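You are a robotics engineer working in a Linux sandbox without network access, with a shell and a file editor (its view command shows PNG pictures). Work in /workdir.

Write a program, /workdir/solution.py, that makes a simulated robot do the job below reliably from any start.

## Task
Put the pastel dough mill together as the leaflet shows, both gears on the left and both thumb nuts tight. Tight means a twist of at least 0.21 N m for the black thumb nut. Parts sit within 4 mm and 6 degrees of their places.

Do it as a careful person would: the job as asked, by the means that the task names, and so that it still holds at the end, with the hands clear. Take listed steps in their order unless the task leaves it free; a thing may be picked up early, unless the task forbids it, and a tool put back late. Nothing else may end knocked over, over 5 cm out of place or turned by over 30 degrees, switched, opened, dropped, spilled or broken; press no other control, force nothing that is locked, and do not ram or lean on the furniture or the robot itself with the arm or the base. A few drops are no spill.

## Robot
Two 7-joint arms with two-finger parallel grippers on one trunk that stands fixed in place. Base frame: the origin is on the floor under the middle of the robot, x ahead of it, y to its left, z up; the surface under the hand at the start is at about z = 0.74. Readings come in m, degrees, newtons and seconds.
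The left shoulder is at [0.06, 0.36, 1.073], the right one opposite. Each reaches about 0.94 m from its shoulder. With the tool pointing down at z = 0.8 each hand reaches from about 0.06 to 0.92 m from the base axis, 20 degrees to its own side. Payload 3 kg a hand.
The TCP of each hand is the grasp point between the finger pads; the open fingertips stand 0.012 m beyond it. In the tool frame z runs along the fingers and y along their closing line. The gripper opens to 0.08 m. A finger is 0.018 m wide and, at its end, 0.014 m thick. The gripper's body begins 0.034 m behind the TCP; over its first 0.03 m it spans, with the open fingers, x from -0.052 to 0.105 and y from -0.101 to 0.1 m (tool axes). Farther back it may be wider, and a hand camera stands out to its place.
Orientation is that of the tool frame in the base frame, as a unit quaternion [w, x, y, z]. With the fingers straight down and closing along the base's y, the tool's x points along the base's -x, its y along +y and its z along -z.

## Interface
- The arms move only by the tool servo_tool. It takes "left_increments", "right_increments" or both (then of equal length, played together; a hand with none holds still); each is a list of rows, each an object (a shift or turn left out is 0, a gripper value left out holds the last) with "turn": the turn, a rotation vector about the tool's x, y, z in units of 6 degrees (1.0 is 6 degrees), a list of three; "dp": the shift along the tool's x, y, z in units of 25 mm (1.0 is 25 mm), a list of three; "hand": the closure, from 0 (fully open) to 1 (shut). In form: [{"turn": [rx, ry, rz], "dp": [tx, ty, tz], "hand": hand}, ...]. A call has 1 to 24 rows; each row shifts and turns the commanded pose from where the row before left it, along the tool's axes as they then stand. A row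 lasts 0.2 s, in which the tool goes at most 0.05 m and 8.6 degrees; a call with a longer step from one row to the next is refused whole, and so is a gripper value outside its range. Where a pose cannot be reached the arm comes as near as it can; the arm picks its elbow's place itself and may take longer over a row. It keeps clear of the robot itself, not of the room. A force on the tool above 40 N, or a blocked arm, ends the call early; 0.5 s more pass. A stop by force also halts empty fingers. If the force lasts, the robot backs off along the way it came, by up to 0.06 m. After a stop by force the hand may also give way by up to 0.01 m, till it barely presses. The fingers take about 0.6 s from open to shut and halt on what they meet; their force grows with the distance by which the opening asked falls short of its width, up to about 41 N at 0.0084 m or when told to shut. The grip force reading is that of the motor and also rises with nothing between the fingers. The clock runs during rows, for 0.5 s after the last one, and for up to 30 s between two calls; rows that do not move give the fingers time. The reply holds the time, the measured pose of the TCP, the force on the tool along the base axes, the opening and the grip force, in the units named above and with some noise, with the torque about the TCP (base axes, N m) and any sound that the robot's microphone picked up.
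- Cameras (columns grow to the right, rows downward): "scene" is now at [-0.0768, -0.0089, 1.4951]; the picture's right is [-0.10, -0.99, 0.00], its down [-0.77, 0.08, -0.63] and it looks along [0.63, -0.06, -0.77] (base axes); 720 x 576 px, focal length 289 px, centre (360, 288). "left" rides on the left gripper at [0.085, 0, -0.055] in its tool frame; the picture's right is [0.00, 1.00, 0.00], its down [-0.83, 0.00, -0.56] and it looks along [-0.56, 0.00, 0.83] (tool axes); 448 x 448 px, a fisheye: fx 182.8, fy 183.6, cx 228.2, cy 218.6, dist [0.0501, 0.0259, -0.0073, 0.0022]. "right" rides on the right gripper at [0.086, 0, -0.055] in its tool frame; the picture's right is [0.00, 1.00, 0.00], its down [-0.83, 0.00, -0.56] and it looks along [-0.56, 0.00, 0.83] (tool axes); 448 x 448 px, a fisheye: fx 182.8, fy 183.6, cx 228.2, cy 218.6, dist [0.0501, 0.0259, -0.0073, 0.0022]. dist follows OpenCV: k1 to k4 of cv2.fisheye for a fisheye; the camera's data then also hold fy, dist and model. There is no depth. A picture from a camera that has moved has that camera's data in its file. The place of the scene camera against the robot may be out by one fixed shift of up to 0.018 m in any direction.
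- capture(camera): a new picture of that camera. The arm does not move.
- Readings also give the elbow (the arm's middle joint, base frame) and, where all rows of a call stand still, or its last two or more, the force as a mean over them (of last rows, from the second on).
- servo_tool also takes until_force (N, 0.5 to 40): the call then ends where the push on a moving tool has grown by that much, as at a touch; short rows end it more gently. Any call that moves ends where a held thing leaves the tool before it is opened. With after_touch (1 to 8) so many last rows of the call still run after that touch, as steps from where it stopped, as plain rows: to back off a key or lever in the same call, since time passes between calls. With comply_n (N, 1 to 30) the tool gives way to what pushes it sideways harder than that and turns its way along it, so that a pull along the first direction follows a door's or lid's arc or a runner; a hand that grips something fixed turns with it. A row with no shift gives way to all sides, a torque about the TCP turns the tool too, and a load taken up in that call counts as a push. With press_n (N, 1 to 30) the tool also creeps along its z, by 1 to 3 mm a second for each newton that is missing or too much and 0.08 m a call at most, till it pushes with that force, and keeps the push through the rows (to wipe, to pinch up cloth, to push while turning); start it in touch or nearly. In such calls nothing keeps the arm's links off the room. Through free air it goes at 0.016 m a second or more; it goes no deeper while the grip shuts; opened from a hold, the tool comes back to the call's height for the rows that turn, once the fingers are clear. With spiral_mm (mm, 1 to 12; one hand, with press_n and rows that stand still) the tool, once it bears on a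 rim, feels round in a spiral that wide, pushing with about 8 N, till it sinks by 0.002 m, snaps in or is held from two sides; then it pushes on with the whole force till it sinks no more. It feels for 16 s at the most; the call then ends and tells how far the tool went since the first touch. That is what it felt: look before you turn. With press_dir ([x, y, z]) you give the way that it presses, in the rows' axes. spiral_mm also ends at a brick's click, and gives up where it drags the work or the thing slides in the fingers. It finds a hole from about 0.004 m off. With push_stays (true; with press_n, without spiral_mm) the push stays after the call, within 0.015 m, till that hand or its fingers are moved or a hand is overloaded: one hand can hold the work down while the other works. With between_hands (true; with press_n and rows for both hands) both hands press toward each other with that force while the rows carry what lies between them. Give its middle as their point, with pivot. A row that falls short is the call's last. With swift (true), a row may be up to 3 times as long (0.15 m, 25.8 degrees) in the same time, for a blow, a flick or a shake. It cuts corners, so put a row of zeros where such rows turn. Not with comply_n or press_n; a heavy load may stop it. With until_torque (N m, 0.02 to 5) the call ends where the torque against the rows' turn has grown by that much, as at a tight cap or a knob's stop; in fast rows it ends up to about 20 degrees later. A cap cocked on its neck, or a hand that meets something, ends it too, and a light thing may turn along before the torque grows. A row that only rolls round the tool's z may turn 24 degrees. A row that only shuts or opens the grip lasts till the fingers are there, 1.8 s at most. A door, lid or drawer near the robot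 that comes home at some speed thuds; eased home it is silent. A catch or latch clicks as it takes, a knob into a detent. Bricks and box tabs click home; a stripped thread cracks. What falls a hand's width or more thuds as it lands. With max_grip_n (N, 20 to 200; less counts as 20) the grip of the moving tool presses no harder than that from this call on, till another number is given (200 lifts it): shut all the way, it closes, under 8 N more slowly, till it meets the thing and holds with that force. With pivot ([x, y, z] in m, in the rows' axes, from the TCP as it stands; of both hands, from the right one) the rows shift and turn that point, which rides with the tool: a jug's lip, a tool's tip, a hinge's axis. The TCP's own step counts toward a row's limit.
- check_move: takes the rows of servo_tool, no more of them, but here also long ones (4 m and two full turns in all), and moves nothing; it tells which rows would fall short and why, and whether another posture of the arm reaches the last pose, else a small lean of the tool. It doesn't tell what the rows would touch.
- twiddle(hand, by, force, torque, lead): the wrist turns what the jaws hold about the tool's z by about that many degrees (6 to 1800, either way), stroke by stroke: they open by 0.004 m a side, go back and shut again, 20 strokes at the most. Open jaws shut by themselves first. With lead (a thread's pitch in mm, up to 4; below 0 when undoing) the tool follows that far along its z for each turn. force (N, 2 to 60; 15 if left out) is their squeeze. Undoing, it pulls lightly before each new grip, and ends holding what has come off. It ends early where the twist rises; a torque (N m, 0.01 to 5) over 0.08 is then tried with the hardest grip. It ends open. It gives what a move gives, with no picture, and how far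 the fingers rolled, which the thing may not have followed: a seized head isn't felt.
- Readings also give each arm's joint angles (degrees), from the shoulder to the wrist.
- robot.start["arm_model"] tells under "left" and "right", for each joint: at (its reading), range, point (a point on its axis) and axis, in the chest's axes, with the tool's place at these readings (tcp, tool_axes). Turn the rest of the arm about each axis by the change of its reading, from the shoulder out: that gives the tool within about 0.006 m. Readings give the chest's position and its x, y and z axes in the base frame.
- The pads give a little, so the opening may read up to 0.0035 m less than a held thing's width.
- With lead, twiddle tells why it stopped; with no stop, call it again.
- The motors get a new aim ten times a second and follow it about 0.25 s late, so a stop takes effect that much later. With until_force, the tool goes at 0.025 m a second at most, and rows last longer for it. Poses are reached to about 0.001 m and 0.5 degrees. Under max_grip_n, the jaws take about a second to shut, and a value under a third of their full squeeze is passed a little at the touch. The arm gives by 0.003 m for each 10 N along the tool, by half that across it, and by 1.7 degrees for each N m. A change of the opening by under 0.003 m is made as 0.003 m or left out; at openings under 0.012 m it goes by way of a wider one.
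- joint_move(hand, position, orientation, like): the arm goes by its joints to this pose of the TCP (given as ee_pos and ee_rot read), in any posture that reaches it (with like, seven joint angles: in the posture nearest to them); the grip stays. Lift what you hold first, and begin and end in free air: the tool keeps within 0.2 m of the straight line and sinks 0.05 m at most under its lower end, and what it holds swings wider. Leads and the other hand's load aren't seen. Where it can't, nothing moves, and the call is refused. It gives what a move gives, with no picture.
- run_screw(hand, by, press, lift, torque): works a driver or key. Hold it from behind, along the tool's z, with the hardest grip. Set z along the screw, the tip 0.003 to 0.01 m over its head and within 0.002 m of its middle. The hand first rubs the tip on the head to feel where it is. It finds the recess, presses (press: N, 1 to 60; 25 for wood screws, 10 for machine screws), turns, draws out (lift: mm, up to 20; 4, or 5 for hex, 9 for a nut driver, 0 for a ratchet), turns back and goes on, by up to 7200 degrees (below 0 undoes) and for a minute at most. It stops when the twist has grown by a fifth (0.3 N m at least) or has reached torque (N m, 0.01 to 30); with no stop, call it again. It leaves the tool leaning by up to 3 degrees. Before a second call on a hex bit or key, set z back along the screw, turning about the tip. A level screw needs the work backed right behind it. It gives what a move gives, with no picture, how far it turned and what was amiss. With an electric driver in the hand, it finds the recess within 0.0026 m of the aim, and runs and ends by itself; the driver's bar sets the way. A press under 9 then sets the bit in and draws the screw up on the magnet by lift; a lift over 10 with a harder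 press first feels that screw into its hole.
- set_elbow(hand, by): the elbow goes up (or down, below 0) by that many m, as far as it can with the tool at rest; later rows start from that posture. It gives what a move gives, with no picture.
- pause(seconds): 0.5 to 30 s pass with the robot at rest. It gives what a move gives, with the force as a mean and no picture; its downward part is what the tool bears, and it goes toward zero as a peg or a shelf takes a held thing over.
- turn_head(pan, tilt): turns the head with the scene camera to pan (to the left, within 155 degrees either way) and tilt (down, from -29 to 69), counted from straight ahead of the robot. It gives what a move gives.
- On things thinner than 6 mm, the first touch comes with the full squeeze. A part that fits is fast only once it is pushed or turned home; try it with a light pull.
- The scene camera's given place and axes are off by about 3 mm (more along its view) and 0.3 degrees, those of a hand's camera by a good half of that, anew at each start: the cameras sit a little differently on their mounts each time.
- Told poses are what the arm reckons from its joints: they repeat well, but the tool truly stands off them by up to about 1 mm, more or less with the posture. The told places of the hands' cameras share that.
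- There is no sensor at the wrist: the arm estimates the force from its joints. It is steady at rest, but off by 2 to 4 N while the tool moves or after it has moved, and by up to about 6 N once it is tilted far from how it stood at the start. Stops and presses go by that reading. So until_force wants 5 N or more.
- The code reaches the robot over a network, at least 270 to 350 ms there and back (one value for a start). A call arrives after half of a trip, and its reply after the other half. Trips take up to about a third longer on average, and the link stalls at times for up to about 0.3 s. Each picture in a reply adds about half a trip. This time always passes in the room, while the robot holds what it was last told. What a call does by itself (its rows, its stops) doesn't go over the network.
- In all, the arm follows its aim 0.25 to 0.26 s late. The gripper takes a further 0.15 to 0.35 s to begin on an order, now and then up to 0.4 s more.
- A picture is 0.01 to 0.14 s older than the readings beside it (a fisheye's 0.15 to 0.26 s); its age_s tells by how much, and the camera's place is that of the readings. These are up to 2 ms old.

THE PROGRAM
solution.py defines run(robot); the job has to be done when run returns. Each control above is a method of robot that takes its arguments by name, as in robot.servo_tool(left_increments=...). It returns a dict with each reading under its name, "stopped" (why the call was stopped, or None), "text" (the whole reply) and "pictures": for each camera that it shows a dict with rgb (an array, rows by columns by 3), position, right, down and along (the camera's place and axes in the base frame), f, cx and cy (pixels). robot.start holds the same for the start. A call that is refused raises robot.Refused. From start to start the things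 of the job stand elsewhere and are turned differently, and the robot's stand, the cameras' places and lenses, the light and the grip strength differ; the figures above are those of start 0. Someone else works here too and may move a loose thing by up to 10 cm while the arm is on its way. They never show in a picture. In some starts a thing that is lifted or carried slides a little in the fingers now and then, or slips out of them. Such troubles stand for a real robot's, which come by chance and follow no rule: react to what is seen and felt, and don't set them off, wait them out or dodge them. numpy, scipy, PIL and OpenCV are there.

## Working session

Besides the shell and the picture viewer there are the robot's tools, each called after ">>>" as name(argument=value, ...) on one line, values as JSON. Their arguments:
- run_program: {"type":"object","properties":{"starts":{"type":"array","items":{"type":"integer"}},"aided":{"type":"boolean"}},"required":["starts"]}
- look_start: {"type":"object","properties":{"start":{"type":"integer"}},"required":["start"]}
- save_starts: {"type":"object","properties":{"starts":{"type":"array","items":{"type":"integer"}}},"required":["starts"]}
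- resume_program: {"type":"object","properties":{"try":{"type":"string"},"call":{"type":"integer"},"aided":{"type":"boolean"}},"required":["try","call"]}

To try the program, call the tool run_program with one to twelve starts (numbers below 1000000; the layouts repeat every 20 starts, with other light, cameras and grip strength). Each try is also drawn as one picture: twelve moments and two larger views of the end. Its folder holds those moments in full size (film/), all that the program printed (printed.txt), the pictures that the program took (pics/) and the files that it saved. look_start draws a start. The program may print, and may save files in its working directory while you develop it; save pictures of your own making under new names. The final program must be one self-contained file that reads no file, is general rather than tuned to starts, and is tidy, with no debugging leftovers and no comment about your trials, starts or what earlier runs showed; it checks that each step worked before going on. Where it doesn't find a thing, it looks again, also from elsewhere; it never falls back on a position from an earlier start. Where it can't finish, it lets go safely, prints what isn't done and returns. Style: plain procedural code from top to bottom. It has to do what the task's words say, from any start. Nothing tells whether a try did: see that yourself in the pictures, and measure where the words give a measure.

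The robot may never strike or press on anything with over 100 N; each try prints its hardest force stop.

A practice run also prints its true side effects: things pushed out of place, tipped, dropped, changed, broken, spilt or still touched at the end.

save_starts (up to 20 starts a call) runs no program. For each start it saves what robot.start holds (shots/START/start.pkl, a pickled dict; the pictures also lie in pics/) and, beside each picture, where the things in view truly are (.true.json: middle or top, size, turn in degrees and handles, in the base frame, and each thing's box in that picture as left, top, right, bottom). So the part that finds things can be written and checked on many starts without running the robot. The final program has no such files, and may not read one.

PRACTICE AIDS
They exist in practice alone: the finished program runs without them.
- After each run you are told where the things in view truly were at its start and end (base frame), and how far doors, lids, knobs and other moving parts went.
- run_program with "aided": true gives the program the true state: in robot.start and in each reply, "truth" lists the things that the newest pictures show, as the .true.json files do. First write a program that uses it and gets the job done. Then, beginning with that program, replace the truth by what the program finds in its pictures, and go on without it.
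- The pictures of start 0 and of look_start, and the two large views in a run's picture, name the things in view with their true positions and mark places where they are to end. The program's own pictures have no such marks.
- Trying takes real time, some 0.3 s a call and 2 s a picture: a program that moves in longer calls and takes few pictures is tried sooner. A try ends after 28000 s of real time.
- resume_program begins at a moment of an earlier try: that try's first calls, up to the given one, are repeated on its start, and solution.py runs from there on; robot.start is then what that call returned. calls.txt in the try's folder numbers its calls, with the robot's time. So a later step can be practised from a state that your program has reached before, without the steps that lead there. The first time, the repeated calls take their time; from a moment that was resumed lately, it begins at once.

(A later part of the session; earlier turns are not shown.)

>>> run_program(starts=[148,149,150,151,152,153,154,155,156,157,158,159])

```text
start 148: the program ran to its end; ended at 1287 s after 475 calls; force stops 0; side effects: none; picture: runs/054_start148/film.png
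truly, at the start (base frame, m): flour pan middle [0.736, 0.403, 0.751], turned -37.0 degrees; bottom bearing middle [0.615, 0.481, 0.751], turned 93.0 degrees; bottom bearing middle [0.738, -0.03, 0.751], turned 34.0 degrees; hand wheel roller middle [0.712, -0.195, 0.78], turned -83.0 degrees; spacer block middle [0.411, 0.235, 0.761], turned 51.0 degrees; spacer block middle [0.59, 0.225, 0.761], turned -147.0 degrees; plain roller middle [0.629, -0.182, 0.78], turned -83.0 degrees; top bearing middle [0.66, 0.228, 0.761], turned -53.0 degrees; top bearing middle [0.427, 0.335, 0.761], turned -80.0 degrees; top plate middle [0.439, 0.024, 0.758], turned -80.0 degrees; black thumb nut middle [0.511, -0.149, 0.752], turned 81.0 degrees; black thumb nut middle [0.458, -0.239, 0.752], turned 72.0 degrees; roller rest middle [0.67, -0.183, 0.761], turned -83.0 degrees
truly, at the end (base frame, m): flour pan middle [0.608, 0.05, 0.759], turned -90.0 degrees; bottom bearing middle [0.608, 0.125, 0.791], turned 90.0 degrees; bottom bearing middle [0.608, -0.025, 0.791], turned -90.0 degrees; hand wheel roller middle [0.609, 0.032, 0.802], turned -90.0 degrees; spacer block middle [0.608, -0.025, 0.823], turned -90.0 degrees; spacer block middle [0.608, 0.125, 0.823], turned 90.0 degrees; plain roller middle [0.608, 0.057, 0.844], turned -90.0 degrees; top bearing middle [0.608, 0.125, 0.865], turned -90.0 degrees; top bearing middle [0.608, -0.025, 0.865], turned -90.0 degrees; top plate middle [0.607, 0.05, 0.872], turned -90.0 degrees; black thumb nut middle [0.586, 0.125, 0.888], turned -176.0 degrees; black thumb nut middle [0.63, -0.025, 0.888], turned -116.0 degrees
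The thumb nut bears a twist of 0.39 N m.
The thumb nut bears a twist of 0.48 N m.
The mill is together.

start 149: the program ran to its end; ended at 1410 s after 521 calls; force stops 0; side effects: none; picture: runs/054_start149/film.png
truly, at the start (base frame, m): flour pan middle [0.396, 0.261, 0.751], turned -107.0 degrees; bottom bearing middle [0.603, 0.264, 0.751], turned 80.0 degrees; bottom bearing middle [0.524, 0.321, 0.751], turned -104.0 degrees; hand wheel roller middle [0.776, -0.096, 0.769], turned -124.0 degrees; spacer block middle [0.341, 0.112, 0.761], turned 110.0 degrees; spacer block middle [0.62, 0.153, 0.761], turned 93.0 degrees; plain roller middle [0.509, -0.3, 0.78], turned -96.0 degrees; top bearing middle [0.498, 0.269, 0.761], turned 173.0 degrees; top bearing middle [0.557, 0.46, 0.761], turned -102.0 degrees; top plate middle [0.424, 0.038, 0.758], turned -101.0 degrees; black thumb nut middle [0.457, -0.161, 0.752], turned -79.0 degrees; black thumb nut middle [0.402, -0.17, 0.752], turned -12.0 degrees; roller rest middle [0.548, -0.31, 0.761], turned -96.0 degrees; leaflet middle [0.849, 0.285, 0.873], turned -83.0 degrees; wooden rest middle [0.424, 0.038, 0.747], turned -101.0 degrees
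truly, at the end (base frame, m): flour pan middle [0.557, 0.001, 0.759], turned -91.0 degrees; bottom bearing middle [0.558, -0.075, 0.791], turned -90.0 degrees; hand wheel roller middle [0.558, -0.017, 0.802], turned -90.0 degrees; spacer block middle [0.558, -0.076, 0.823], turned 90.0 degrees; spacer block middle [0.558, 0.075, 0.823], turned -90.0 degrees; plain roller middle [0.558, 0.007, 0.844], turned -90.0 degrees; top bearing middle [0.558, 0.075, 0.865], turned 90.0 degrees; top bearing middle [0.558, -0.075, 0.865], turned 90.0 degrees; top plate middle [0.558, -0.001, 0.872], turned -90.0 degrees; black thumb nut middle [0.536, 0.075, 0.888], turned -86.0 degrees; black thumb nut middle [0.58, -0.075, 0.888], turned -171.0 degrees
At 598 s, the top bearing has turned in the fingers.
At 726 s, the top bearing slipped out of the fingers.
The thumb nut bears a twist of 0.52 N m.
The thumb nut bears a twist of 0.41 N m.
The mill is together.

start 150: the program ran to its end; ended at 1345 s after 488 calls; force stops 0; side effects: none; picture: runs/054_start150/film.png
truly, at the start (base frame, m): flour pan middle [0.5, 0.148, 0.751], turned 112.0 degrees; bottom bearing middle [0.28, 0.181, 0.751], turned -126.0 degrees; bottom bearing middle [0.391, 0.24, 0.751], turned -124.0 degrees; hand wheel roller middle [0.619, -0.145, 0.769], turned 77.0 degrees; spacer block middle [0.598, 0.098, 0.761], turned -1.0 degrees; spacer block middle [0.353, 0.392, 0.761], turned 162.0 degrees; plain roller middle [0.398, -0.309, 0.78], turned -90.0 degrees; top bearing middle [0.387, 0.185, 0.761], turned -177.0 degrees; top bearing middle [0.341, 0.05, 0.761], turned 120.0 degrees; top plate middle [0.322, -0.084, 0.758], turned -78.0 degrees; black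 thumb nut middle [0.266, -0.261, 0.752], turned -26.0 degrees; black thumb nut middle [0.364, -0.438, 0.752], turned 84.0 degrees; roller rest middle [0.438, -0.315, 0.761], turned -90.0 degrees; leaflet middle [0.751, 0.267, 0.873], turned -84.0 degrees
truly, at the end (base frame, m): flour pan middle [0.458, -0.05, 0.759], turned 90.0 degrees; bottom bearing middle [0.458, -0.125, 0.791], turned -90.0 degrees; bottom bearing middle [0.458, 0.024, 0.791], turned 90.0 degrees; hand wheel roller middle [0.458, -0.067, 0.802], turned -90.0 degrees; spacer block middle [0.458, -0.125, 0.823], turned -90.0 degrees; spacer block middle [0.458, 0.025, 0.823], turned -90.0 degrees; plain roller middle [0.458, -0.044, 0.844], turned -90.0 degrees; top bearing middle [0.458, -0.125, 0.865], turned -91.0 degrees; top bearing middle [0.458, 0.025, 0.865], turned 90.0 degrees; top plate middle [0.459, -0.05, 0.872], turned -90.0 degrees; black thumb nut middle [0.436, 0.025, 0.888], turned -171.0 degrees; black thumb nut middle [0.48, -0.125, 0.888], turned 167.0 degrees
The thumb nut bears a twist of 0.54 N m.
The thumb nut bears a twist of 0.46 N m.
The mill is together.

start 151: the program ran to its end; ended at 1421 s after 532 calls; force stops 0; side effects: none; picture: runs/054_start151/film.png
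truly, at the start (base frame, m): flour pan middle [0.656, 0.33, 0.751], turned -144.0 degrees; bottom bearing middle [0.454, 0.088, 0.751], turned -116.0 degrees; bottom bearing middle [0.61, 0.184, 0.751], turned 80.0 degrees; hand wheel roller middle [0.778, -0.106, 0.769], turned -173.0 degrees; spacer block middle [0.711, 0.231, 0.761], turned 167.0 degrees; spacer block middle [0.456, 0.276, 0.761], turned -81.0 degrees; plain roller middle [0.577, -0.29, 0.78], turned -97.0 degrees; top bearing middle [0.481, 0.354, 0.761], turned -59.0 degrees; top bearing middle [0.528, 0.176, 0.761], turned 155.0 degrees; top plate middle [0.482, -0.071, 0.758], turned -92.0 degrees; black thumb nut middle [0.463, -0.23, 0.752], turned 90.0 degrees; black thumb nut middle [0.471, -0.381, 0.752], turned 27.0 degrees; roller rest middle [0.616, -0.301, 0.761], turned -97.0 degrees; leaflet middle [0.905, 0.277, 0.873], turned -99.0 degrees; wooden rest middle [0.482, -0.071, 0.747], turned -92.0 degrees
truly, at the end (base frame, m): flour pan middle [0.608, -0.001, 0.759], turned 90.0 degrees; bottom bearing middle [0.608, -0.075, 0.791], turned 90.0 degrees; hand wheel roller middle [0.609, -0.017, 0.802], turned -90.0 degrees; spacer block middle [0.608, 0.075, 0.823], turned 90.0 degrees; spacer block middle [0.608, -0.075, 0.823], turned -90.0 degrees; plain roller middle [0.608, 0.007, 0.844], turned -90.0 degrees; top bearing middle [0.608, -0.075, 0.865], turned -90.0 degrees; top bearing middle [0.608, 0.075, 0.865], turned 90.0 degrees; top plate middle [0.609, -0.001, 0.872], turned -90.0 degrees; black thumb nut middle [0.586, 0.075, 0.888], turned -29.0 degrees; black thumb nut middle [0.63, -0.075, 0.888], turned -160.0 degrees
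At 279 s, the bottom bearing slipped out of the fingers.
At 881 s, the thumb nut slipped out of the fingers.
The thumb nut bears a twist of 0.61 N m.
The thumb nut bears a twist of 0.42 N m.
The mill is together.

start 152: the program ran to its end; ended at 1303 s after 470 calls; force stops 0; side effects: none; picture: runs/054_start152/film.png
truly, at the start (base frame, m): flour pan middle [0.46, 0.236, 0.751], turned 28.0 degrees; bottom bearing middle [0.484, 0.141, 0.751], turned -35.0 degrees; bottom bearing middle [0.338, 0.105, 0.751], turned -53.0 degrees; hand wheel roller middle [0.677, -0.348, 0.769], turned 66.0 degrees; spacer block middle [0.252, 0.102, 0.761], turned -43.0 degrees; spacer block middle [0.327, 0.245, 0.761], turned 24.0 degrees; plain roller middle [0.389, -0.315, 0.78], turned -91.0 degrees; top bearing middle [0.582, 0.122, 0.761], turned 91.0 degrees; top bearing middle [0.3, 0.312, 0.761], turned -81.0 degrees; top plate middle [0.287, -0.075, 0.758], turned -108.0 degrees; black thumb nut middle [0.272, -0.323, 0.752], turned 102.0 degrees; black thumb nut middle [0.317, -0.236, 0.752], turned 13.0 degrees; roller rest middle [0.429, -0.322, 0.761], turned -91.0 degrees; leaflet middle [0.766, 0.14, 0.873], turned -86.0 degrees; wooden rest middle [0.287, -0.075, 0.747], turned -108.0 degrees
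truly, at the end (base frame, m): flour pan middle [0.458, -0.05, 0.759], turned 90.0 degrees; hand wheel roller middle [0.459, -0.067, 0.802], turned -90.0 degrees; spacer block middle [0.458, 0.025, 0.823], turned 90.0 degrees; spacer block middle [0.458, -0.125, 0.823], turned -90.0 degrees; plain roller middle [0.458, -0.042, 0.844], turned -90.0 degrees; top bearing middle [0.458, 0.025, 0.865], turned 89.0 degrees; top bearing middle [0.458, -0.125, 0.865], turned 89.0 degrees; top plate middle [0.459, -0.05, 0.872], turned -90.0 degrees; black thumb nut middle [0.48, -0.125, 0.888], turned -109.0 degrees; black thumb nut middle [0.436, 0.025, 0.888], turned -142.0 degrees; roller rest middle [0.429, -0.322, 0.761], turned -91.0 degrees
The thumb nut bears a twist of 0.50 N m.
The thumb nut bears a twist of 0.46 N m.
The mill is together.

start 153: the program ran to its end; ended at 1322 s after 475 calls; force stops 0; side effects: none; picture: runs/054_start153/film.png
truly, at the start (base frame, m): flour pan middle [0.507, 0.357, 0.751], turned 90.0 degrees; bottom bearing middle [0.686, -0.1, 0.751], turned 62.0 degrees; bottom bearing middle [0.363, 0.147, 0.751], turned 68.0 degrees; hand wheel roller middle [0.67, -0.267, 0.769], turned 75.0 degrees; spacer block middle [0.557, 0.186, 0.761], turned 114.0 degrees; spacer block middle [0.531, 0.105, 0.761], turned 158.0 degrees; plain roller middle [0.466, -0.322, 0.78], turned -81.0 degrees; top bearing middle [0.339, 0.05, 0.761], turned 14.0 degrees; top bearing middle [0.643, 0.068, 0.761], turned 53.0 degrees; top plate middle [0.419, -0.05, 0.758], turned -100.0 degrees; black thumb nut middle [0.39, -0.355, 0.752], turned -52.0 degrees; black thumb nut middle [0.369, -0.436, 0.752], turned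 -137.0 degrees; roller rest middle [0.507, -0.322, 0.761], turned -81.0 degrees; leaflet middle [0.801, 0.213, 0.873], turned -92.0 degrees; wooden rest middle [0.419, -0.05, 0.747], turned -100.0 degrees
truly, at the end (base frame, m): flour pan middle [0.558, -0.1, 0.759], turned 91.0 degrees; bottom bearing middle [0.558, -0.175, 0.791], turned -90.0 degrees; bottom bearing middle [0.558, -0.025, 0.791], turned -90.0 degrees; hand wheel roller middle [0.558, -0.118, 0.802], turned -90.0 degrees; spacer block middle [0.558, -0.175, 0.823], turned 90.0 degrees; spacer block middle [0.558, -0.025, 0.823], turned 90.0 degrees; plain roller middle [0.558, -0.094, 0.844], turned -90.0 degrees; top bearing middle [0.558, -0.175, 0.865], turned -90.0 degrees; top bearing middle [0.558, -0.025, 0.865], turned -90.0 degrees; top plate middle [0.558, -0.1, 0.872], turned -90.0 degrees; black thumb nut middle [0.536, -0.025, 0.888], turned 6.0 degrees; black thumb nut middle [0.58, -0.175, 0.888], turned -12.0 degrees
The thumb nut bears a twist of 0.42 N m.
The thumb nut bears a twist of 0.30 N m.
The mill is together.

start 154: the program ran to its end; ended at 1245 s after 452 calls; force stops 0; side effects: none; picture: runs/054_start154/film.png
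truly, at the start (base frame, m): flour pan middle [0.61, -0.112, 0.751], turned -175.0 degrees; bottom bearing middle [0.391, 0.323, 0.751], turned -105.0 degrees; bottom bearing middle [0.403, 0.215, 0.751], turned -77.0 degrees; hand wheel roller middle [0.597, -0.298, 0.769], turned -106.0 degrees; spacer block middle [0.485, 0.251, 0.761], turned 8.0 degrees; spacer block middle [0.382, 0.104, 0.761], turned -87.0 degrees; plain roller middle [0.388, -0.278, 0.78], turned -78.0 degrees; top bearing middle [0.457, 0.3, 0.761], turned 75.0 degrees; top bearing middle [0.563, 0.317, 0.761], turned 136.0 degrees; top plate middle [0.301, -0.029, 0.758], turned -76.0 degrees; black thumb nut middle [0.296, -0.268, 0.752], turned -163.0 degrees; black thumb nut middle [0.266, -0.344, 0.752], turned -151.0 degrees; roller rest middle [0.429, -0.276, 0.761], turned -78.0 degrees; leaflet middle [0.712, 0.261, 0.873], turned -89.0 degrees
truly, at the end (base frame, m): flour pan middle [0.458, -0.05, 0.759], turned 89.0 degrees; hand wheel roller middle [0.458, -0.067, 0.802], turned -90.0 degrees; spacer block middle [0.458, -0.125, 0.823], turned -90.0 degrees; spacer block middle [0.458, 0.025, 0.823], turned -89.0 degrees; plain roller middle [0.458, -0.043, 0.844], turned -90.0 degrees; top bearing middle [0.458, 0.025, 0.865], turned 89.0 degrees; top bearing middle [0.458, -0.125, 0.865], turned -90.0 degrees; top plate middle [0.459, -0.051, 0.872], turned -90.0 degrees; black thumb nut middle [0.436, 0.025, 0.888], turned -13.0 degrees; black thumb nut middle [0.48, -0.125, 0.888], turned 24.0 degrees
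The thumb nut bears a twist of 0.52 N m.
The thumb nut bears a twist of 0.59 N m.
The mill is together.

start 155: the program ran to its end; ended at 1255 s after 454 calls; force stops 0; side effects: none; picture: runs/054_start155/film.png
truly, at the start (base frame, m): flour pan middle [0.559, 0.28, 0.751], turned 174.0 degrees; bottom bearing middle [0.564, 0.111, 0.751], turned 130.0 degrees; bottom bearing middle [0.425, 0.214, 0.751], turned -146.0 degrees; hand wheel roller middle [0.722, -0.333, 0.773], turned -155.0 degrees; spacer block middle [0.673, 0.204, 0.761], turned -132.0 degrees; spacer block middle [0.361, 0.284, 0.761], turned -46.0 degrees; plain roller middle [0.562, -0.374, 0.78], turned -69.0 degrees; top bearing middle [0.463, 0.116, 0.761], turned -46.0 degrees; top bearing middle [0.395, 0.126, 0.761], turned 110.0 degrees; top plate middle [0.39, -0.059, 0.758], turned -80.0 degrees; black thumb nut middle [0.45, -0.233, 0.752], turned -92.0 degrees; black thumb nut middle [0.432, -0.42, 0.752], turned -24.0 degrees; roller rest middle [0.602, -0.366, 0.761], turned -69.0 degrees; wooden rest middle [0.39, -0.059, 0.747], turned -80.0 degrees
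truly, at the end (base frame, m): flour pan middle [0.558, -0.049, 0.759], turned 90.0 degrees; bottom bearing middle [0.558, -0.125, 0.791], turned -90.0 degrees; hand wheel roller middle [0.558, -0.067, 0.802], turned -90.0 degrees; spacer block middle [0.558, 0.025, 0.823], turned -90.0 degrees; spacer block middle [0.558, -0.125, 0.823], turned -90.0 degrees; plain roller middle [0.558, -0.042, 0.844], turned -90.0 degrees; top bearing middle [0.558, 0.025, 0.865], turned 89.0 degrees; top bearing middle [0.558, -0.125, 0.865], turned -89.0 degrees; top plate middle [0.559, -0.05, 0.872], turned -90.0 degrees; black thumb nut middle [0.536, 0.025, 0.888], turned 76.0 degrees; black thumb nut middle [0.58, -0.125, 0.888], turned 43.0 degrees
The thumb nut bears a twist of 0.53 N m.
The thumb nut bears a twist of 0.44 N m.
The mill is together.

start 156: the program ran to its end; ended at 1294 s after 488 calls; force stops 0; side effects: none; picture: runs/054_start156/film.png
truly, at the start (base frame, m): flour pan middle [0.577, 0.296, 0.751], turned 121.0 degrees; bottom bearing middle [0.386, 0.367, 0.751], turned -107.0 degrees; bottom bearing middle [0.449, 0.443, 0.751], turned 163.0 degrees; hand wheel roller middle [0.561, 0.051, 0.769], turned 94.0 degrees; spacer block middle [0.313, 0.28, 0.761], turned -45.0 degrees; spacer block middle [0.374, 0.285, 0.761], turned -133.0 degrees; plain roller middle [0.42, -0.243, 0.78], turned -91.0 degrees; top bearing middle [0.318, 0.23, 0.761], turned -75.0 degrees; top bearing middle [0.334, 0.436, 0.761], turned 73.0 degrees; top plate middle [0.307, 0.036, 0.758], turned -109.0 degrees; black thumb nut middle [0.264, -0.154, 0.752], turned 116.0 degrees; black thumb nut middle [0.304, -0.224, 0.752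], turned 50.0 degrees; leaflet middle [0.756, 0.342, 0.873], turned -91.0 degrees; roller rest middle [0.46, -0.25, 0.761], turned -91.0 degrees
truly, at the end (base frame, m): flour pan middle [0.458, 0.049, 0.759], turned 90.0 degrees; bottom bearing middle [0.458, -0.025, 0.791], turned -90.0 degrees; hand wheel roller middle [0.458, 0.032, 0.802], turned -90.0 degrees; spacer block middle [0.458, -0.025, 0.823], turned -90.0 degrees; spacer block middle [0.458, 0.125, 0.823], turned -90.0 degrees; plain roller middle [0.458, 0.058, 0.844], turned -90.0 degrees; top bearing middle [0.458, 0.125, 0.865], turned -90.0 degrees; top bearing middle [0.458, -0.025, 0.865], turned -90.0 degrees; top plate middle [0.458, 0.049, 0.872], turned -90.0 degrees; black thumb nut middle [0.436, 0.125, 0.888], turned -104.0 degrees; black thumb nut middle [0.48, -0.025, 0.888], turned -105.0 degrees
At 236 s, the bottom bearing slipped out of the fingers.
The thumb nut bears a twist of 0.36 N m.
The thumb nut bears a twist of 0.59 N m.
The mill is together.

start 157: the program ran to its end; ended at 1701 s after 643 calls; force stops 0; side effects: none; picture: runs/054_start157/film.png
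truly, at the start (base frame, m): flour pan middle [0.75, 0.292, 0.751], turned -98.0 degrees; bottom bearing middle [0.609, 0.272, 0.751], turned 45.0 degrees; bottom bearing middle [0.426, 0.401, 0.751], turned -132.0 degrees; hand wheel roller middle [0.845, -0.111, 0.769], turned -44.0 degrees; spacer block middle [0.495, 0.327, 0.761], turned 85.0 degrees; spacer block middle [0.6, 0.456, 0.761], turned -77.0 degrees; plain roller middle [0.538, -0.13, 0.78], turned -90.0 degrees; top bearing middle [0.439, 0.25, 0.761], turned 110.0 degrees; top bearing middle [0.56, 0.33, 0.761], turned -30.0 degrees; top plate middle [0.454, 0.1, 0.758], turned -93.0 degrees; black thumb nut middle [0.456, -0.09, 0.752], turned -114.0 degrees; black thumb nut middle [0.456, -0.265, 0.752], turned -69.0 degrees; wooden rest middle [0.454, 0.1, 0.747], turned -93.0 degrees; roller rest middle [0.578, -0.136, 0.761], turned -90.0 degrees
truly, at the end (base frame, m): flour pan middle [0.608, 0.1, 0.759], turned -91.0 degrees; bottom bearing middle [0.608, 0.025, 0.791], turned 90.0 degrees; hand wheel roller middle [0.608, 0.082, 0.802], turned -90.0 degrees; spacer block middle [0.608, 0.175, 0.823], turned 90.0 degrees; spacer block middle [0.608, 0.024, 0.823], turned 90.0 degrees; plain roller middle [0.608, 0.107, 0.844], turned -90.0 degrees; top bearing middle [0.608, 0.024, 0.865], turned -90.0 degrees; top bearing middle [0.608, 0.175, 0.865], turned -89.0 degrees; top plate middle [0.607, 0.1, 0.872], turned -90.0 degrees; black thumb nut middle [0.586, 0.175, 0.888], turned 3.0 degrees; black thumb nut middle [0.63, 0.025, 0.888], turned 28.0 degrees
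At 386 s, the bottom bearing slipped out of the fingers.
At 627 s, the fingers did not get the bottom bearing as planned.
The thumb nut bears a twist of 0.58 N m.
The thumb nut bears a twist of 0.45 N m.
The mill is together.

start 158: the program ran to its end; ended at 1348 s after 502 calls; force stops 0; side effects: none; picture: runs/054_start158/film.png
truly, at the start (base frame, m): flour pan middle [0.582, 0.177, 0.751], turned -120.0 degrees; bottom bearing middle [0.603, -0.11, 0.751], turned 123.0 degrees; bottom bearing middle [0.565, 0.002, 0.751], turned -71.0 degrees; hand wheel roller middle [0.676, -0.247, 0.769], turned -9.0 degrees; spacer block middle [0.474, 0.26, 0.761], turned 88.0 degrees; spacer block middle [0.345, 0.106, 0.761], turned 132.0 degrees; plain roller middle [0.401, -0.261, 0.78], turned -87.0 degrees; top bearing middle [0.342, 0.253, 0.761], turned 175.0 degrees; top bearing middle [0.409, 0.265, 0.761], turned -9.0 degrees; top plate middle [0.286, -0.035, 0.758], turned -110.0 degrees; black thumb nut middle [0.323, -0.254, 0.752], turned 86.0 degrees; black thumb nut middle [0.318, -0.381, 0.752], turned -91.0 degrees; roller rest middle [0.441, -0.265, 0.761], turned -87.0 degrees; leaflet middle [0.761, 0.239, 0.873], turned -93.0 degrees
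truly, at the end (base frame, m): flour pan middle [0.458, -0.049, 0.759], turned 90.0 degrees; bottom bearing middle [0.458, -0.125, 0.791], turned -90.0 degrees; bottom bearing middle [0.458, 0.025, 0.791], turned 90.0 degrees; hand wheel roller middle [0.458, -0.068, 0.802], turned -90.0 degrees; spacer block middle [0.458, -0.126, 0.823], turned 90.0 degrees; spacer block middle [0.458, 0.025, 0.823], turned -90.0 degrees; plain roller middle [0.458, -0.042, 0.844], turned -90.0 degrees; top bearing middle [0.458, -0.125, 0.865], turned 89.0 degrees; top bearing middle [0.458, 0.024, 0.865], turned -90.0 degrees; top plate middle [0.459, -0.05, 0.872], turned -90.0 degrees; black thumb nut middle [0.436, 0.025, 0.888], turned -59.0 degrees; black thumb nut middle [0.48, -0.125, 0.888], turned 80.0 degrees
The thumb nut bears a twist of 0.47 N m.
The thumb nut bears a twist of 0.39 N m.
The mill is together.

start 159: the program ran to its end; ended at 1340 s after 512 calls; force stops 0; side effects: none; picture: runs/054_start159/film.png
truly, at the start (base frame, m): flour pan middle [0.506, 0.134, 0.751], turned 176.0 degrees; bottom bearing middle [0.296, 0.331, 0.751], turned 144.0 degrees; bottom bearing middle [0.527, 0.38, 0.751], turned -39.0 degrees; hand wheel roller middle [0.604, -0.269, 0.78], turned -113.0 degrees; spacer block middle [0.571, -0.063, 0.761], turned 72.0 degrees; spacer block middle [0.456, 0.285, 0.761], turned -73.0 degrees; plain roller middle [0.54, -0.216, 0.78], turned -113.0 degrees; top bearing middle [0.252, 0.269, 0.761], turned 88.0 degrees; top bearing middle [0.26, 0.155, 0.761], turned 18.0 degrees; top plate middle [0.306, -0.002, 0.758], turned -61.0 degrees; black thumb nut middle [0.32, -0.182, 0.752],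 turned 175.0 degrees; black thumb nut middle [0.255, -0.331, 0.752], turned 74.0 degrees; leaflet middle [0.737, 0.176, 0.873], turned -85.0 degrees; wooden rest middle [0.306, -0.002, 0.747], turned -61.0 degrees; roller rest middle [0.574, -0.237, 0.761], turned -113.0 degrees
truly, at the end (base frame, m): flour pan middle [0.458, -0.05, 0.759], turned 90.0 degrees; hand wheel roller middle [0.459, -0.067, 0.802], turned -90.0 degrees; spacer block middle [0.458, 0.025, 0.823], turned -90.0 degrees; spacer block middle [0.458, -0.125, 0.823], turned -90.0 degrees; plain roller middle [0.458, -0.044, 0.844], turned -90.0 degrees; top bearing middle [0.458, -0.125, 0.865], turned 90.0 degrees; top bearing middle [0.458, 0.025, 0.865], turned -90.0 degrees; top plate middle [0.458, -0.05, 0.872], turned -90.0 degrees; black thumb nut middle [0.436, 0.025, 0.888], turned -57.0 degrees; black thumb nut middle [0.48, -0.125, 0.888], turned -162.0 degrees
The thumb nut bears a twist of 0.46 N m.
The thumb nut bears a twist of 0.43 N m.
The mill is together.
```

```bash
cd /workdir && cp solution.py old/solution_053.py; for n in 28 37 27 33 39 30; do echo "== $n"; cat runs/053_start$n/story.txt | cut -c1-170 | tail -32; done
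```

```text
== 28
197 drop -1,75,134 up0.0,-0.0,1.0
239 bottom bearing 130,-80,0 up-0.0,-0.0,1.0 False w36/36 ln8
278 bottom bearing -6,-470,-0 up-0.0,-0.0,1.0 True w21/21 ln0
304 drop 26,-199,88 up0.0,-0.0,1.0
319 hand wheel roller 104,-228,39 up-0.0,0.0,1.0 False w40/40 ln0
384 plain roller 23,-238,40 up0.0,0.0,1.0 False w40/40 ln0
481 top bearing 51,177,1 up-0.0,0.0,1.0 False w21/21 ln0
514 spacer block -18,175,1 up-0.0,-0.0,1.0 False w21/21 ln0
611 thumb nut -96,-198,1 up-0.0,-0.0,1.0 False w31/31 ln2
648 top plate -168,-25,14 up0.0,-0.0,1.0 False w58/58 ln8
718 !! no bottom bearing could be got hold of as it lay
762 !! no bottom bearing could be got hold of as it lay
805 !! no bottom bearing could be got hold of as it lay
848 !! no bottom bearing could be got hold of as it lay
890 !! no bottom bearing could be got hold of as it lay
933 !! no bottom bearing could be got hold of as it lay
974 !! no bottom bearing could be got hold of as it lay
1018 !! no bottom bearing could be got hold of as it lay
1058 !! no bottom bearing could be got hold of as it lay
1102 !! no bottom bearing could be got hold of as it lay
1145 !! no bottom bearing could be got hold of as it lay
1185 !! no bottom bearing could be got hold of as it lay
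1226 !! no bottom bearing could be got hold of as it lay
1267 !! no bottom bearing could be got hold of as it lay
== 37
236 drop -0,74,124 up-0.0,-0.0,1.0
265 bottom bearing -184,301,0 up0.0,0.0,1.0 True w21/21 ln0
299 drop -11,19,173 up-0.0,0.0,1.0
351 hand wheel roller 226,-200,28 up0.1,0.3,1.0 False w40/40 ln20
388 plain roller -70,-238,39 up-0.0,0.0,1.0 False w40/40 ln0
428 !! not everything lies where it was seen
451 top plate -154,-0,15 up0.0,-0.0,1.0 False w58/58 ln8
560 plain roller -69,-237,40 up-0.0,0.0,1.0 False w40/40 ln1
595 !! no bottom bearing could be got hold of as it lay
654 !! no bottom bearing could be got hold of as it lay
698 !! no bottom bearing could be got hold of as it lay
742 !! no bottom bearing could be got hold of as it lay
786 !! no bottom bearing could be got hold of as it lay
830 !! no bottom bearing could be got hold of as it lay
874 !! no bottom bearing could be got hold of as it lay
918 !! no bottom bearing could be got hold of as it lay
962 !! no bottom bearing could be got hold of as it lay
1006 !! no bottom bearing could be got hold of as it lay
1050 !! no bottom bearing could be got hold of as it lay
1093 !! no bottom bearing could be got hold of as it lay
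1137 !! no bottom bearing could be got hold of as it lay
1181 !! no bottom bearing could be got hold of as it lay
1225 !! no bottom bearing could be got hold of as it lay
1269 !! no bottom bearing could be got hold of as it lay
== 27
181 drop -13,131,136 up0.0,0.0,1.0
197 bottom bearing -51,122,18 up-1.0,-0.0,0.0 False w21/21 ln34
236 !! the bottom bearing slipped out of the fingers
254 bottom bearing -1,164,0 up0.0,0.0,1.0 False w36/36 ln0
294 bottom bearing 1,470,0 up0.0,0.0,1.0 True w21/21 ln0
348 bottom bearing -17,261,18 up-1.0,-0.0,0.0 False w21/21 ln26
381 !! the bottom bearing slipped out of the fingers
398 bottom bearing -13,332,18 up-1.0,-0.0,0.0 False w21/21 ln34
436 bottom bearing 1,470,0 up0.0,-0.0,1.0 True w21/21 ln0
465 drop 13,-46,173 up0.0,-0.0,1.0
514 plain roller 17,-282,40 up-0.0,-0.0,1.0 False w40/40 ln0
584 top bearing -136,170,1 up0.0,0.0,1.0 False w21/21 ln0
620 spacer block 69,162,0 up-0.0,0.0,1.0 False w21/21 ln24
671 !! the fingers did not get the spacer block as planned
697 thumb nut -88,-143,1 up0.0,0.0,1.0 False w31/31 ln0
763 top plate -133,36,14 up0.0,0.0,1.0 False w58/58 ln16
833 spacer block 125,110,0 up0.0,-0.0,1.0 False w21/21 ln8
896 thumb nut -157,-150,0 up0.0,0.0,1.0 False w31/31 ln0
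957 top plate 22,251,0 up0.0,0.0,1.0 False w58/58 ln0
1018 !! the top plate slipped out of the fingers
1035 !! no bottom bearing could be got hold of as it lay
1080 !! no bottom bearing could be got hold of as it lay
1137 !! no bottom bearing could be got hold of as it lay
1181 !! no bottom bearing could be got hold of as it lay
1224 !! no bottom bearing could be got hold of as it lay
1268 !! no bottom bearing could be got hold of as it lay
1311 !! no bottom bearing could be got hold of as it lay
1355 !! no bottom bearing could be got hold of as it lay
1398 !! no bottom bearing could be got hold of as it lay
1442 !! no bottom bearing could be got hold of as it lay
1485 !! no bottom bearing could be got hold of as it lay
1528 !! no bottom bearing could be got hold of as it lay
== 33
573 spacer block -0,286,1 up0.0,0.0,1.0 True w21/21 ln0
598 drop 21,200,74 up0.0,-0.0,1.0
613 spacer block 16,244,11 up-0.0,1.0,0.0 False w36/36 ln34
660 spacer block 2,360,0 up0.0,0.0,1.0 True w21/21 ln0
742 !! not everything lies where it was seen
834 top bearing 85,167,-0 up0.0,-0.0,1.0 True w14/14 ln8
864 drop 2,77,173 up-0.0,-0.0,1.0
886 top bearing -219,150,1 up0.0,-0.0,1.0 True w14/14 ln0
970 top bearing 93,365,11 up0.0,1.0,0.0 False w43/43 ln28
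1004 top bearing -19,400,11 up0.0,1.0,0.0 False w36/36 ln34
1040 top bearing 2,500,1 up0.0,0.0,1.0 True w14/14 ln0
1070 drop 5,-67,171 up0.0,0.0,1.0
1092 top plate -139,50,15 up0.0,0.0,1.0 False w58/58 ln8
1157 top plate -78,260,0 up0.0,-0.0,1.0 False w58/58 ln0
1219 !! no top bearing could be got hold of as it lay
1279 !! no top bearing could be got hold of as it lay
1323 !! no top bearing could be got hold of as it lay
1367 !! no top bearing could be got hold of as it lay
1411 !! no top bearing could be got hold of as it lay
1455 !! no top bearing could be got hold of as it lay
1498 !! no top bearing could be got hold of as it lay
1543 !! no top bearing could be got hold of as it lay
1586 !! no top bearing could be got hold of as it lay
1630 !! no top bearing could be got hold of as it lay
1674 !! no top bearing could be got hold of as it lay
1718 !! no top bearing could be got hold of as it lay
1762 !! no top bearing could be got hold of as it lay
1806 !! no top bearing could be got hold of as it lay
1850 !! no top bearing could be got hold of as it lay
1894 !! no top bearing could be got hold of as it lay
1938 !! no top bearing could be got hold of as it lay
1982 !! no top bearing could be got hold of as it lay
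== 39
875 drop -1,74,148 up0.0,0.0,1.0
905 top bearing -207,319,1 up-0.0,-0.0,1.0 True w14/14 ln0
935 drop -13,26,174 up0.0,-0.0,1.0
956 top bearing -82,38,1 up0.0,-0.0,1.0 True w14/14 ln24
1074 thumb nut -138,-133,1 up-0.0,-0.0,1.0 True w31/31 ln0
1104 drop -22,75,175 up-0.0,-0.0,1.0
1126 thumb nut -26,59,137 up-0.0,0.0,1.0 True w31/31 ln1
1143 !! the hand has no room at the thumb nut
1143 thumb nut -26,59,137 up0.0,0.0,1.0 True w31/31 ln1
1386 thumb nut -202,-283,0 up0.0,0.0,1.0 False w31/31 ln24
1436 thumb nut -157,-230,0 up-0.0,-0.0,1.0 True w31/31 ln0
1465 drop 13,-87,175 up0.0,-0.0,1.0
1488 !! no thumb nut could be got hold of as it lay
1532 !! no thumb nut could be got hold of as it lay
1575 !! no thumb nut could be got hold of as it lay
1619 !! no thumb nut could be got hold of as it lay
1662 !! no thumb nut could be got hold of as it lay
1705 !! no thumb nut could be got hold of as it lay
1749 !! no thumb nut could be got hold of as it lay
1792 !! no thumb nut could be got hold of as it lay
1836 !! no thumb nut could be got hold of as it lay
1879 !! no thumb nut could be got hold of as it lay
1922 !! no thumb nut could be got hold of as it lay
1966 !! no thumb nut could be got hold of as it lay
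2009 !! no thumb nut could be got hold of as it lay
2052 !! no thumb nut could be got hold of as it lay
2096 !! no thumb nut could be got hold of as it lay
2139 !! no thumb nut could be got hold of as it lay
2183 !! no thumb nut could be got hold of as it lay
2226 !! no thumb nut could be got hold of as it lay
2269 !! no thumb nut could be got hold of as it lay
2313 !! no thumb nut could be got hold of as it lay
== 30
562 spacer block 202,-50,0 up0.0,-0.0,1.0 True w21/21 ln0
585 !! the spacer block slipped out of the fingers
602 spacer block 127,21,1 up0.0,-0.0,1.0 True w21/21 ln0
669 spacer block 50,239,12 up-0.0,1.0,0.0 False w36/36 ln46
707 spacer block 42,350,0 up-0.0,0.0,1.0 True w21/21 ln0
733 drop 70,163,54 up0.0,0.0,1.0
768 spacer block 85,175,1 up-0.0,0.0,1.0 True w21/21 ln0
903 top bearing -125,94,-6 up0.0,-0.0,1.0 True w14/14 ln8
928 !! the fingers did not get the top bearing as planned
947 top bearing -117,100,1 up0.0,-0.0,1.0 True w14/14 ln0
976 drop -48,89,173 up0.0,-0.0,1.0
1064 top bearing -71,234,1 up0.0,-0.0,1.0 True w14/14 ln0
1216 !! no top bearing is to be seen
1311 !! no top bearing is to be seen
1402 !! no top bearing is to be seen
1501 !! no top bearing is to be seen
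1603 !! no top bearing is to be seen
1704 !! no top bearing is to be seen
1814 !! no top bearing is to be seen
1909 !! no top bearing is to be seen
2019 !! no top bearing is to be seen
2114 !! no top bearing is to be seen
2227 !! no top bearing is to be seen
2332 !! no top bearing is to be seen
2437 !! no top bearing is to be seen
2535 !! no top bearing is to be seen
2640 !! no top bearing is to be seen
2733 !! no top bearing is to be seen
2846 !! no top bearing is to be seen
2950 !! no top bearing is to be seen
3051 !! no top bearing is to be seen
3156 !! no top bearing is to be seen
```

View /workdir/runs/054_start152/film.png

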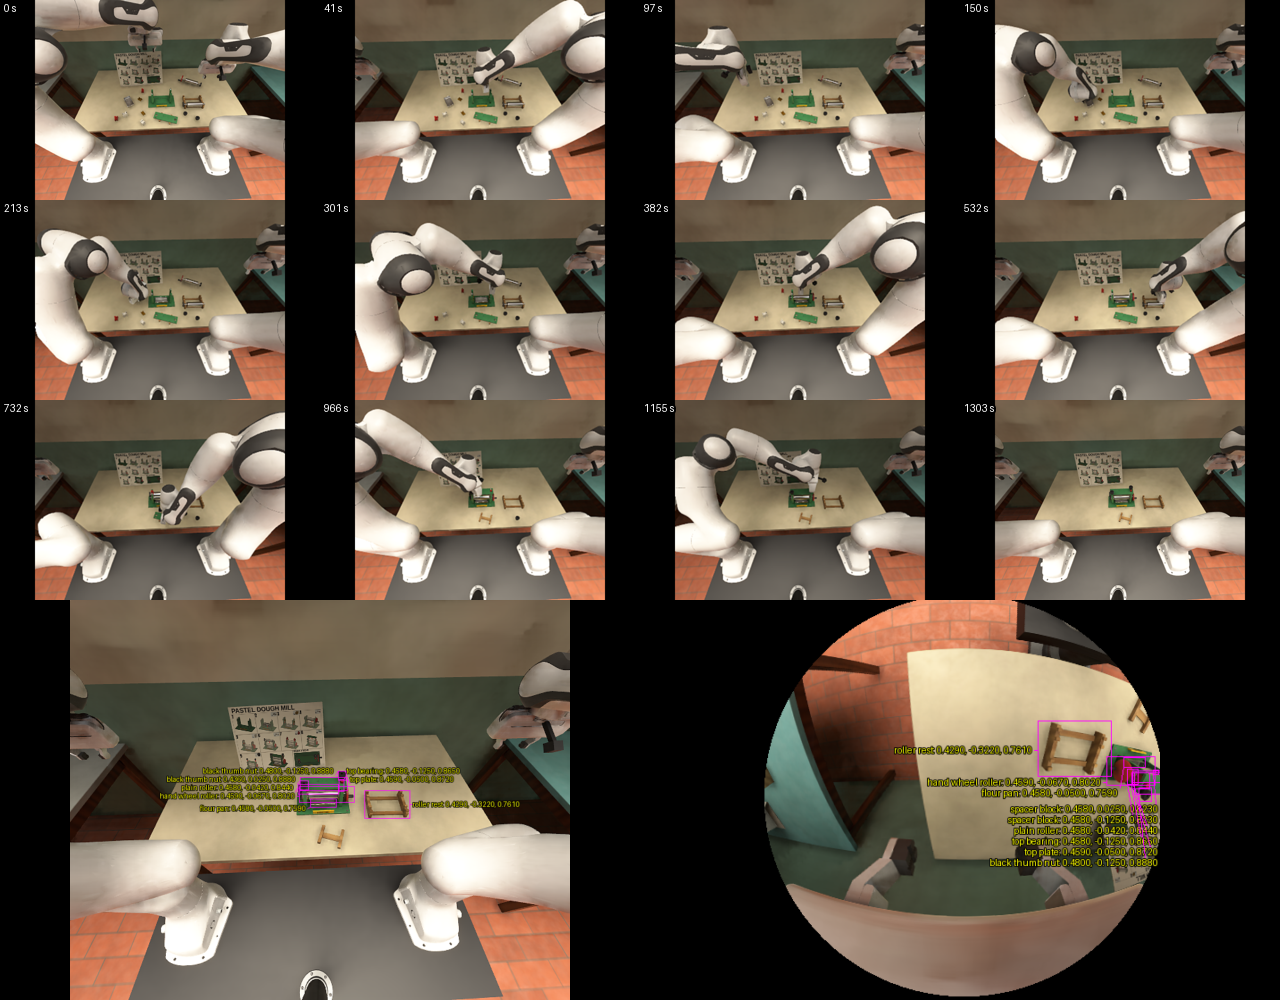

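```bash
cd /workdir && cat dev/state.py dev/st1.py dev/st2.py dev/st3.py; cat dev/log.py | head -60; cat dev/h_drop4.py; cat dev/mkresume.py
```

```text
"""saves the program's state at a time of a logged run: dev/state.py dir t name"""
exec(open('/workdir/dev/replay.py').read())
d=sys.argv[1]; os.chdir('/tmp'); d='/workdir/'+d; own(d); last=[]
wrap('look',lambda v,h: last.append(v))
quiet(d,at(d,float(sys.argv[2]))+1)
st={k:v for k,v in vars(S).items() if k!='robot'}
pickle.dump((st,last[-6:]),open('/tmp/st_%s.pkl'%sys.argv[3],'wb'))
for t in S.things+S.missing:
    if not t.seated and t.pose is not None: print(t.kind,desc(t.pose),'| rel',(inv(S.frame.pose)@t.pose)[:3,3].round())
exec(open('/workdir/dev/off.py').read())
park=lambda h:None; within_reach=lambda h,p:True
for n in sys.argv[1:]:
    st,views=pickle.load(open('/tmp/st_%s.pkl'%n,'rb')); vars(S).update(st); S.things=S.things+S.missing; p=S.things[-1]; t0=time.time()
    pl=plan_moving(p); print(n,p.kind,desc(p.pose),pl and (pl.hand,round(pl.cost,1),pl.width,pl.span,round(angle(-Z,(pl.pose@pl.grasp)[:3,2]))),'%.0fs'%(time.time()-t0))
exec(open('/workdir/dev/off.py').read())
ims=[]
for n in sys.argv[1:]:
    st,views=pickle.load(open('/tmp/st_%s.pkl'%n,'rb')); vars(S).update(st); S.things=S.things+S.missing
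    for v in views[-3:-1]: ims.append(overlay(v,[(t.kind,t.pose) for t in S.things if t.kind in('top plate','plate rest')],size=440))
tile(ims,4,'viz/a.png')
exec(open('/workdir/dev/off.py').read())
park=lambda h:None; within_reach=lambda h,p:True
for n in sys.argv[1:]:
    st,views=pickle.load(open('/tmp/st_%s.pkl'%n,'rb')); vars(S).update(st); S.things=S.things+S.missing; p=S.things[-1]
    for go in range(3):
        t0=time.time(); h,path=plan_pushing(p)
        if not h: print(n,'none'); break
        A,B=[inv(S.frame.pose)@T for T in (path[0],path[-1])]
        print(n,p.kind,h,A[:3,3].round(),B[:3,3].round(),'y',A[:3,1].round(1),'z',A[:3,2].round(1),'%.0fs'%(time.time()-t0))
        p.pose=shift(*(path[-1]-path[0])[:3,3]*70/82)@p.pose; pl=plan_moving(p); print('   then',pl and (round(pl.cost,1),pl.grasp[:3,3].round()))
        if pl: break


# ---- development only: logs every reply
import pickle as _pk, time as _tm
_run = run
def run(robot):
    f = open('log.pkl', 'wb')
    def strip(r):
        r = dict(r); r['pictures'] = {c: {k: v for k, v in p.items() if k != 'rgb'} for c, p in (r.get('pictures') or {}).items()}
        return r
    _pk.dump(('start', {}, strip(robot.start)), f)
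    class W:
        start = robot.start; Refused = robot.Refused
        def __getattr__(s, n):
            def g(**kw):
                try: r = getattr(robot, n)(**kw)
                except robot.Refused as e:
                    _pk.dump((n, kw, str(e)), f); f.flush(); raise
                _pk.dump((n, kw, strip(r)), f); f.flush(); return r
            return g
    t0, c0 = _tm.time(), _tm.process_time()
    try: _run(W())
    finally: print('real %.0f cpu %.0f' % (_tm.time() - t0, _tm.process_time() - c0))


# ---- development only: lets each small part fall once on its way
DROPS = {'bottom bearing': 1, 'spacer block': 1, 'top bearing': 1, 'thumb nut': 1}
_follow, _lower, _do, _pick, _rng, _due = follow, lower_into, do_step, pick_up, [], [False, None]
class _Drop(Exception): pass
def _at(T):
    A = inv(S.frame.pose) @ T
    return '%.0f,%.0f,%.0f up%.1f,%.1f,%.1f' % (*A[:3, 3], *A[2, :3])
def do_step(step):
    if not _rng: _rng.append(np.random.default_rng(int(S.robot.start['left_ee_pos'][0] * 1e4)))
    for k in range(DROPS.get(step.kind, 0), -1, -1):
        _due[0] = k > 0
        try: r = _do(step); step.kind in DROPS and say('=' + ('ok' if r else 'FAIL')); flush(); return r
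        except _Drop: pass
def pick_up(part, plan):
    if _due[1] is not None and (part.kind in DROPS or not plan.then):
        say('f' if plan.then else 'm' + part.kind[0]); _log.write('%.0f %s %s %s w%.0f/%.0f ln%.0f\n' % (S.read['clock'], part.kind, _at(plan.pose), bool(plan.then), plan.width, plan.span, angle(-Z, (plan.pose @ plan.grasp)[:3, 2]))); _log.flush()
    _pick(part, plan)
def lower_into(step):
    if not _due[0]: return _lower(step)
    part, hand, rng = S.held, S.held.hand, _rng[0]
    goal = S.frame.pose @ step.seat @ inv(part.grip)
    caught = []
    globals()['follow'] = lambda h, poses, **o: caught.append(poses) or True
    try: travel(hand, goal)
    finally: globals()['follow'] = _follow
    poses = caught[0][:-3]; n = len(poses)
    mode = rng.choice(['way', 'way', 'way', 'over'])
    if mode == 'over':
        _follow(hand, poses); k = rng.integers(1, 12)
        poses = line(tool(hand), goal, 5, 2)[:k] + []
        poses += [poses[-1]] * 2; k = len(poses) - 1
    else:
        k = rng.integers(max(2, n // 4), n)
        if mode == 'tilt':
            k = max(2, n // 3); _follow(hand, poses[:k])
            A = shift(z=max(0, 150 - tool(hand)[2, 3]) + 30) @ tool(hand); _follow(hand, line(tool(hand), A, 20, 5))
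            poses = line(A, A @ turn((rng.uniform(-30, 30), rng.uniform(-25, 25), 0)), 20, 6); poses += [poses[-1]] * 2; k = len(poses) - 1
    if k > 20: _follow(hand, poses[:k - 20]); poses, k = poses[k - 20:], 20
    rows = rows_through([tool(hand)] + poses[:k + 1]) + [{}] * 2
    for row in rows[max(k - 2, 0):]: row['hand'] = 1 - (part.width + 4) / 80
    S.held = None; call('servo_tool', **{hand + '_increments': rows}); S.shut[hand] = False
    part.pose = tool(hand) @ part.grip; lose(part); _due[1] = 1
    say('%.0f %s' % (S.read['clock'], part.kind[:3])); _log.write('%.0f drop %s\n' % (S.read['clock'], _at(part.pose)))
    raise _Drop()
def report(setback):
    t = str(setback); _log.write('%.0f !! %s\n' % (S.read['clock'], t)); _log.flush()
    say('!' + next((k for k in ('slipped', 'did not get', 'no room', 'touched', 'turned', 'askew', 'not in its', 'to be seen', 'hold of', 'does not go', 'not everything', 'held up', 'slid') if k in t), t).split()[-1])
_log, _line = open('story.txt', 'w'), []
say = _line.append
def flush():
    if len(_line) > 5 or '=FAIL' in _line: print(*_line)
    _line.clear()
"""harness that goes on from a call of a logged run with the present code: dev/mkresume.py dir call steps"""
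exec(open('/workdir/dev/replay.py').read())
import base64,zlib
d='/workdir/'+sys.argv[1]; os.chdir('/tmp'); own(d); n=int(sys.argv[2]); quiet(d,n+1)
def plain(t): return {k:(v.tolist() if isinstance(v,np.ndarray) else float(v) if isinstance(v,np.floating) else v) for k,v in vars(t).items()}
st=dict(things=[plain(t) for t in S.things],missing=[plain(t) for t in S.missing],held=S.held and plain(S.held),mount={h:T.tolist() for h,T in S.mount.items()},
        table=S.table.tolist(),tone={h:t.tolist() for h,t in S.table_tone.items()},shut=dict(S.shut),angles={h+'_joint angles':list(R.start[h+'_joint angles']) for h in SIDE})
open('/workdir/dev/h_state.py','w').write('''

# ---- development only: goes on from the middle of an earlier try
_ST = %r
def _thing(d): return SimpleNamespace(**{k: np.array(v) if isinstance(v, list) else v for k, v in d.items()})
def _at(T):
    A = inv(S.frame.pose) @ T
    return '%%.0f,%%.0f,%%.0f up%%.1f,%%.1f,%%.1f' %% (*A[:3, 3], *A[2, :3])
_pick = pick_up
def pick_up(part, plan):
    print('  ', part.kind[:5], _at(plan.pose), 'fit' if plan.then else 'move w%%.0f/%%.0f ln%%.0f' %% (plan.width, plan.span, angle(-Z, (plan.pose @ plan.grasp)[:3, 2])))
    _pick(part, plan)
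def run(robot):
    class V:
        start = dict(robot.start, **_ST['angles']); Refused = robot.Refused
        def __getattr__(self, n): return getattr(robot, n)
    S.robot, S.read, S.held = V(), dict(robot.pause(seconds=0.5)), _ST['held'] and _thing(_ST['held'])
    S.things, S.missing = [_thing(t) for t in _ST['things']], [_thing(t) for t in _ST['missing']]
    for t in S.missing: t.losses = max(t.losses, t.pose is not None)
    S.frame, S.table, S.rays, S.shut, S.barred, S.misses = S.things[0], np.array(_ST['table']), {}, _ST['shut'], [], []
    S.mount = {h: np.array(T) for h, T in _ST['mount'].items()}
    S.table_tone = {h: np.array(t, np.float32) for h, t in _ST['tone'].items()}
    done = sum(t.seated for t in S.things)
    for each in STEPS[done:done + %s]:
        ok = do_step(each); print(each.kind, ok)
        if not ok: break
    wind_up()
'''%(st,sys.argv[3]))
print('seated',sum(t.seated for t in S.things),'missing',[t.kind for t in S.missing],'held',S.held and S.held.kind)
```

```bash
cd /workdir && nproc; (python3 dev/state.py runs/053_start28 760 a28 > /tmp/a28.txt 2>&1 &  python3 dev/state.py runs/053_start37 650 a37 > /tmp/a37.txt 2>&1 & python3 dev/state.py runs/053_start33 1275 a33 > /tmp/a33.txt 2>&1 & python3 dev/state.py runs/053_start39 1530 a39 > /tmp/a39.txt 2>&1 & wait); tail -n 14 /tmp/a28.txt /tmp/a37.txt /tmp/a33.txt /tmp/a39.txt
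```

```text
Shell command timed out.
Tool interaction exceeded 880.0 seconds.
```

```bash

```

```text
(no output)
```

```bash
cd /workdir; nproc; ps aux | grep state.py | grep -v grep | head; ls -la /tmp/st_a* /tmp/a[23]*.txt; tail -n 14 /tmp/a28.txt /tmp/a37.txt /tmp/a33.txt /tmp/a39.txt; cmp solution.py old/solution_053.py && echo same; cat dev/replay.py
```

```text
2
-rw-r--r-- 1 agent agent 0 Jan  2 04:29 /tmp/a28.txt
-rw-r--r-- 1 agent agent 0 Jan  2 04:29 /tmp/a33.txt
-rw-r--r-- 1 agent agent 0 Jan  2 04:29 /tmp/a37.txt
-rw-r--r-- 1 agent agent 0 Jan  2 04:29 /tmp/a39.txt
==> /tmp/a28.txt <==

==> /tmp/a37.txt <==

==> /tmp/a33.txt <==

==> /tmp/a39.txt <==
same
"""replay(dir, hooks): runs the code that made a log against its logged replies"""
exec(open('/workdir/dev/off.py').read())
class Done(BaseException): pass
class Fake:
    class Refused(Exception): pass
    def __init__(s,d,stop=None):
        s.L,s.P=withpics(d); s.start=s.L[0][2]; s.i=0; s.stop=stop
    def __getattr__(s,n):
        def g(**kw):
            s.i+=1
            if s.i>=len(s.L) or (s.stop and s.i>=s.stop): raise Done('end')
            m,k,r=s.L[s.i]
            if m!=n: raise Done('diverged at %d: %s vs logged %s'%(s.i,n,m))
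            if isinstance(r,str): raise s.Refused(r)
            if s.i in s.P:
                h=k['camera']; r=dict(r,pictures={h:dict(r['pictures'][h],rgb=cv2.imread(s.P[s.i])[...,::-1])})
            return r
        return g
def wrap(name,after=None,before=None):
    f=globals()[name]
    def g(*a,**k):
        if before: before(*a,**k)
        r=f(*a,**k)
        if after: after(r,*a,**k)
        return r
    globals()[name]=g
def replay(d,stop=None):
    global R
    R=Fake(d,stop)
    try: run(R)
    except Done as e: print(e)
def own(d):
    exec(open(d+'/solution.py').read().replace(open('/workdir/dev/log.py').read(),''),globals())
def six(T): return np.r_[T[:3,3],turn_of(T)].round(1)
def quiet(d,stop=None):
    import io,contextlib
    with contextlib.redirect_stdout(io.StringIO()): replay(d,stop)
def at(d,t):
    for i,(n,k,r) in enumerate(readlog(d)):
        if not isinstance(r,str) and r.get('clock',0)>=t: return ils: cannot access '/tmp/st_a*': No such file or directory
```

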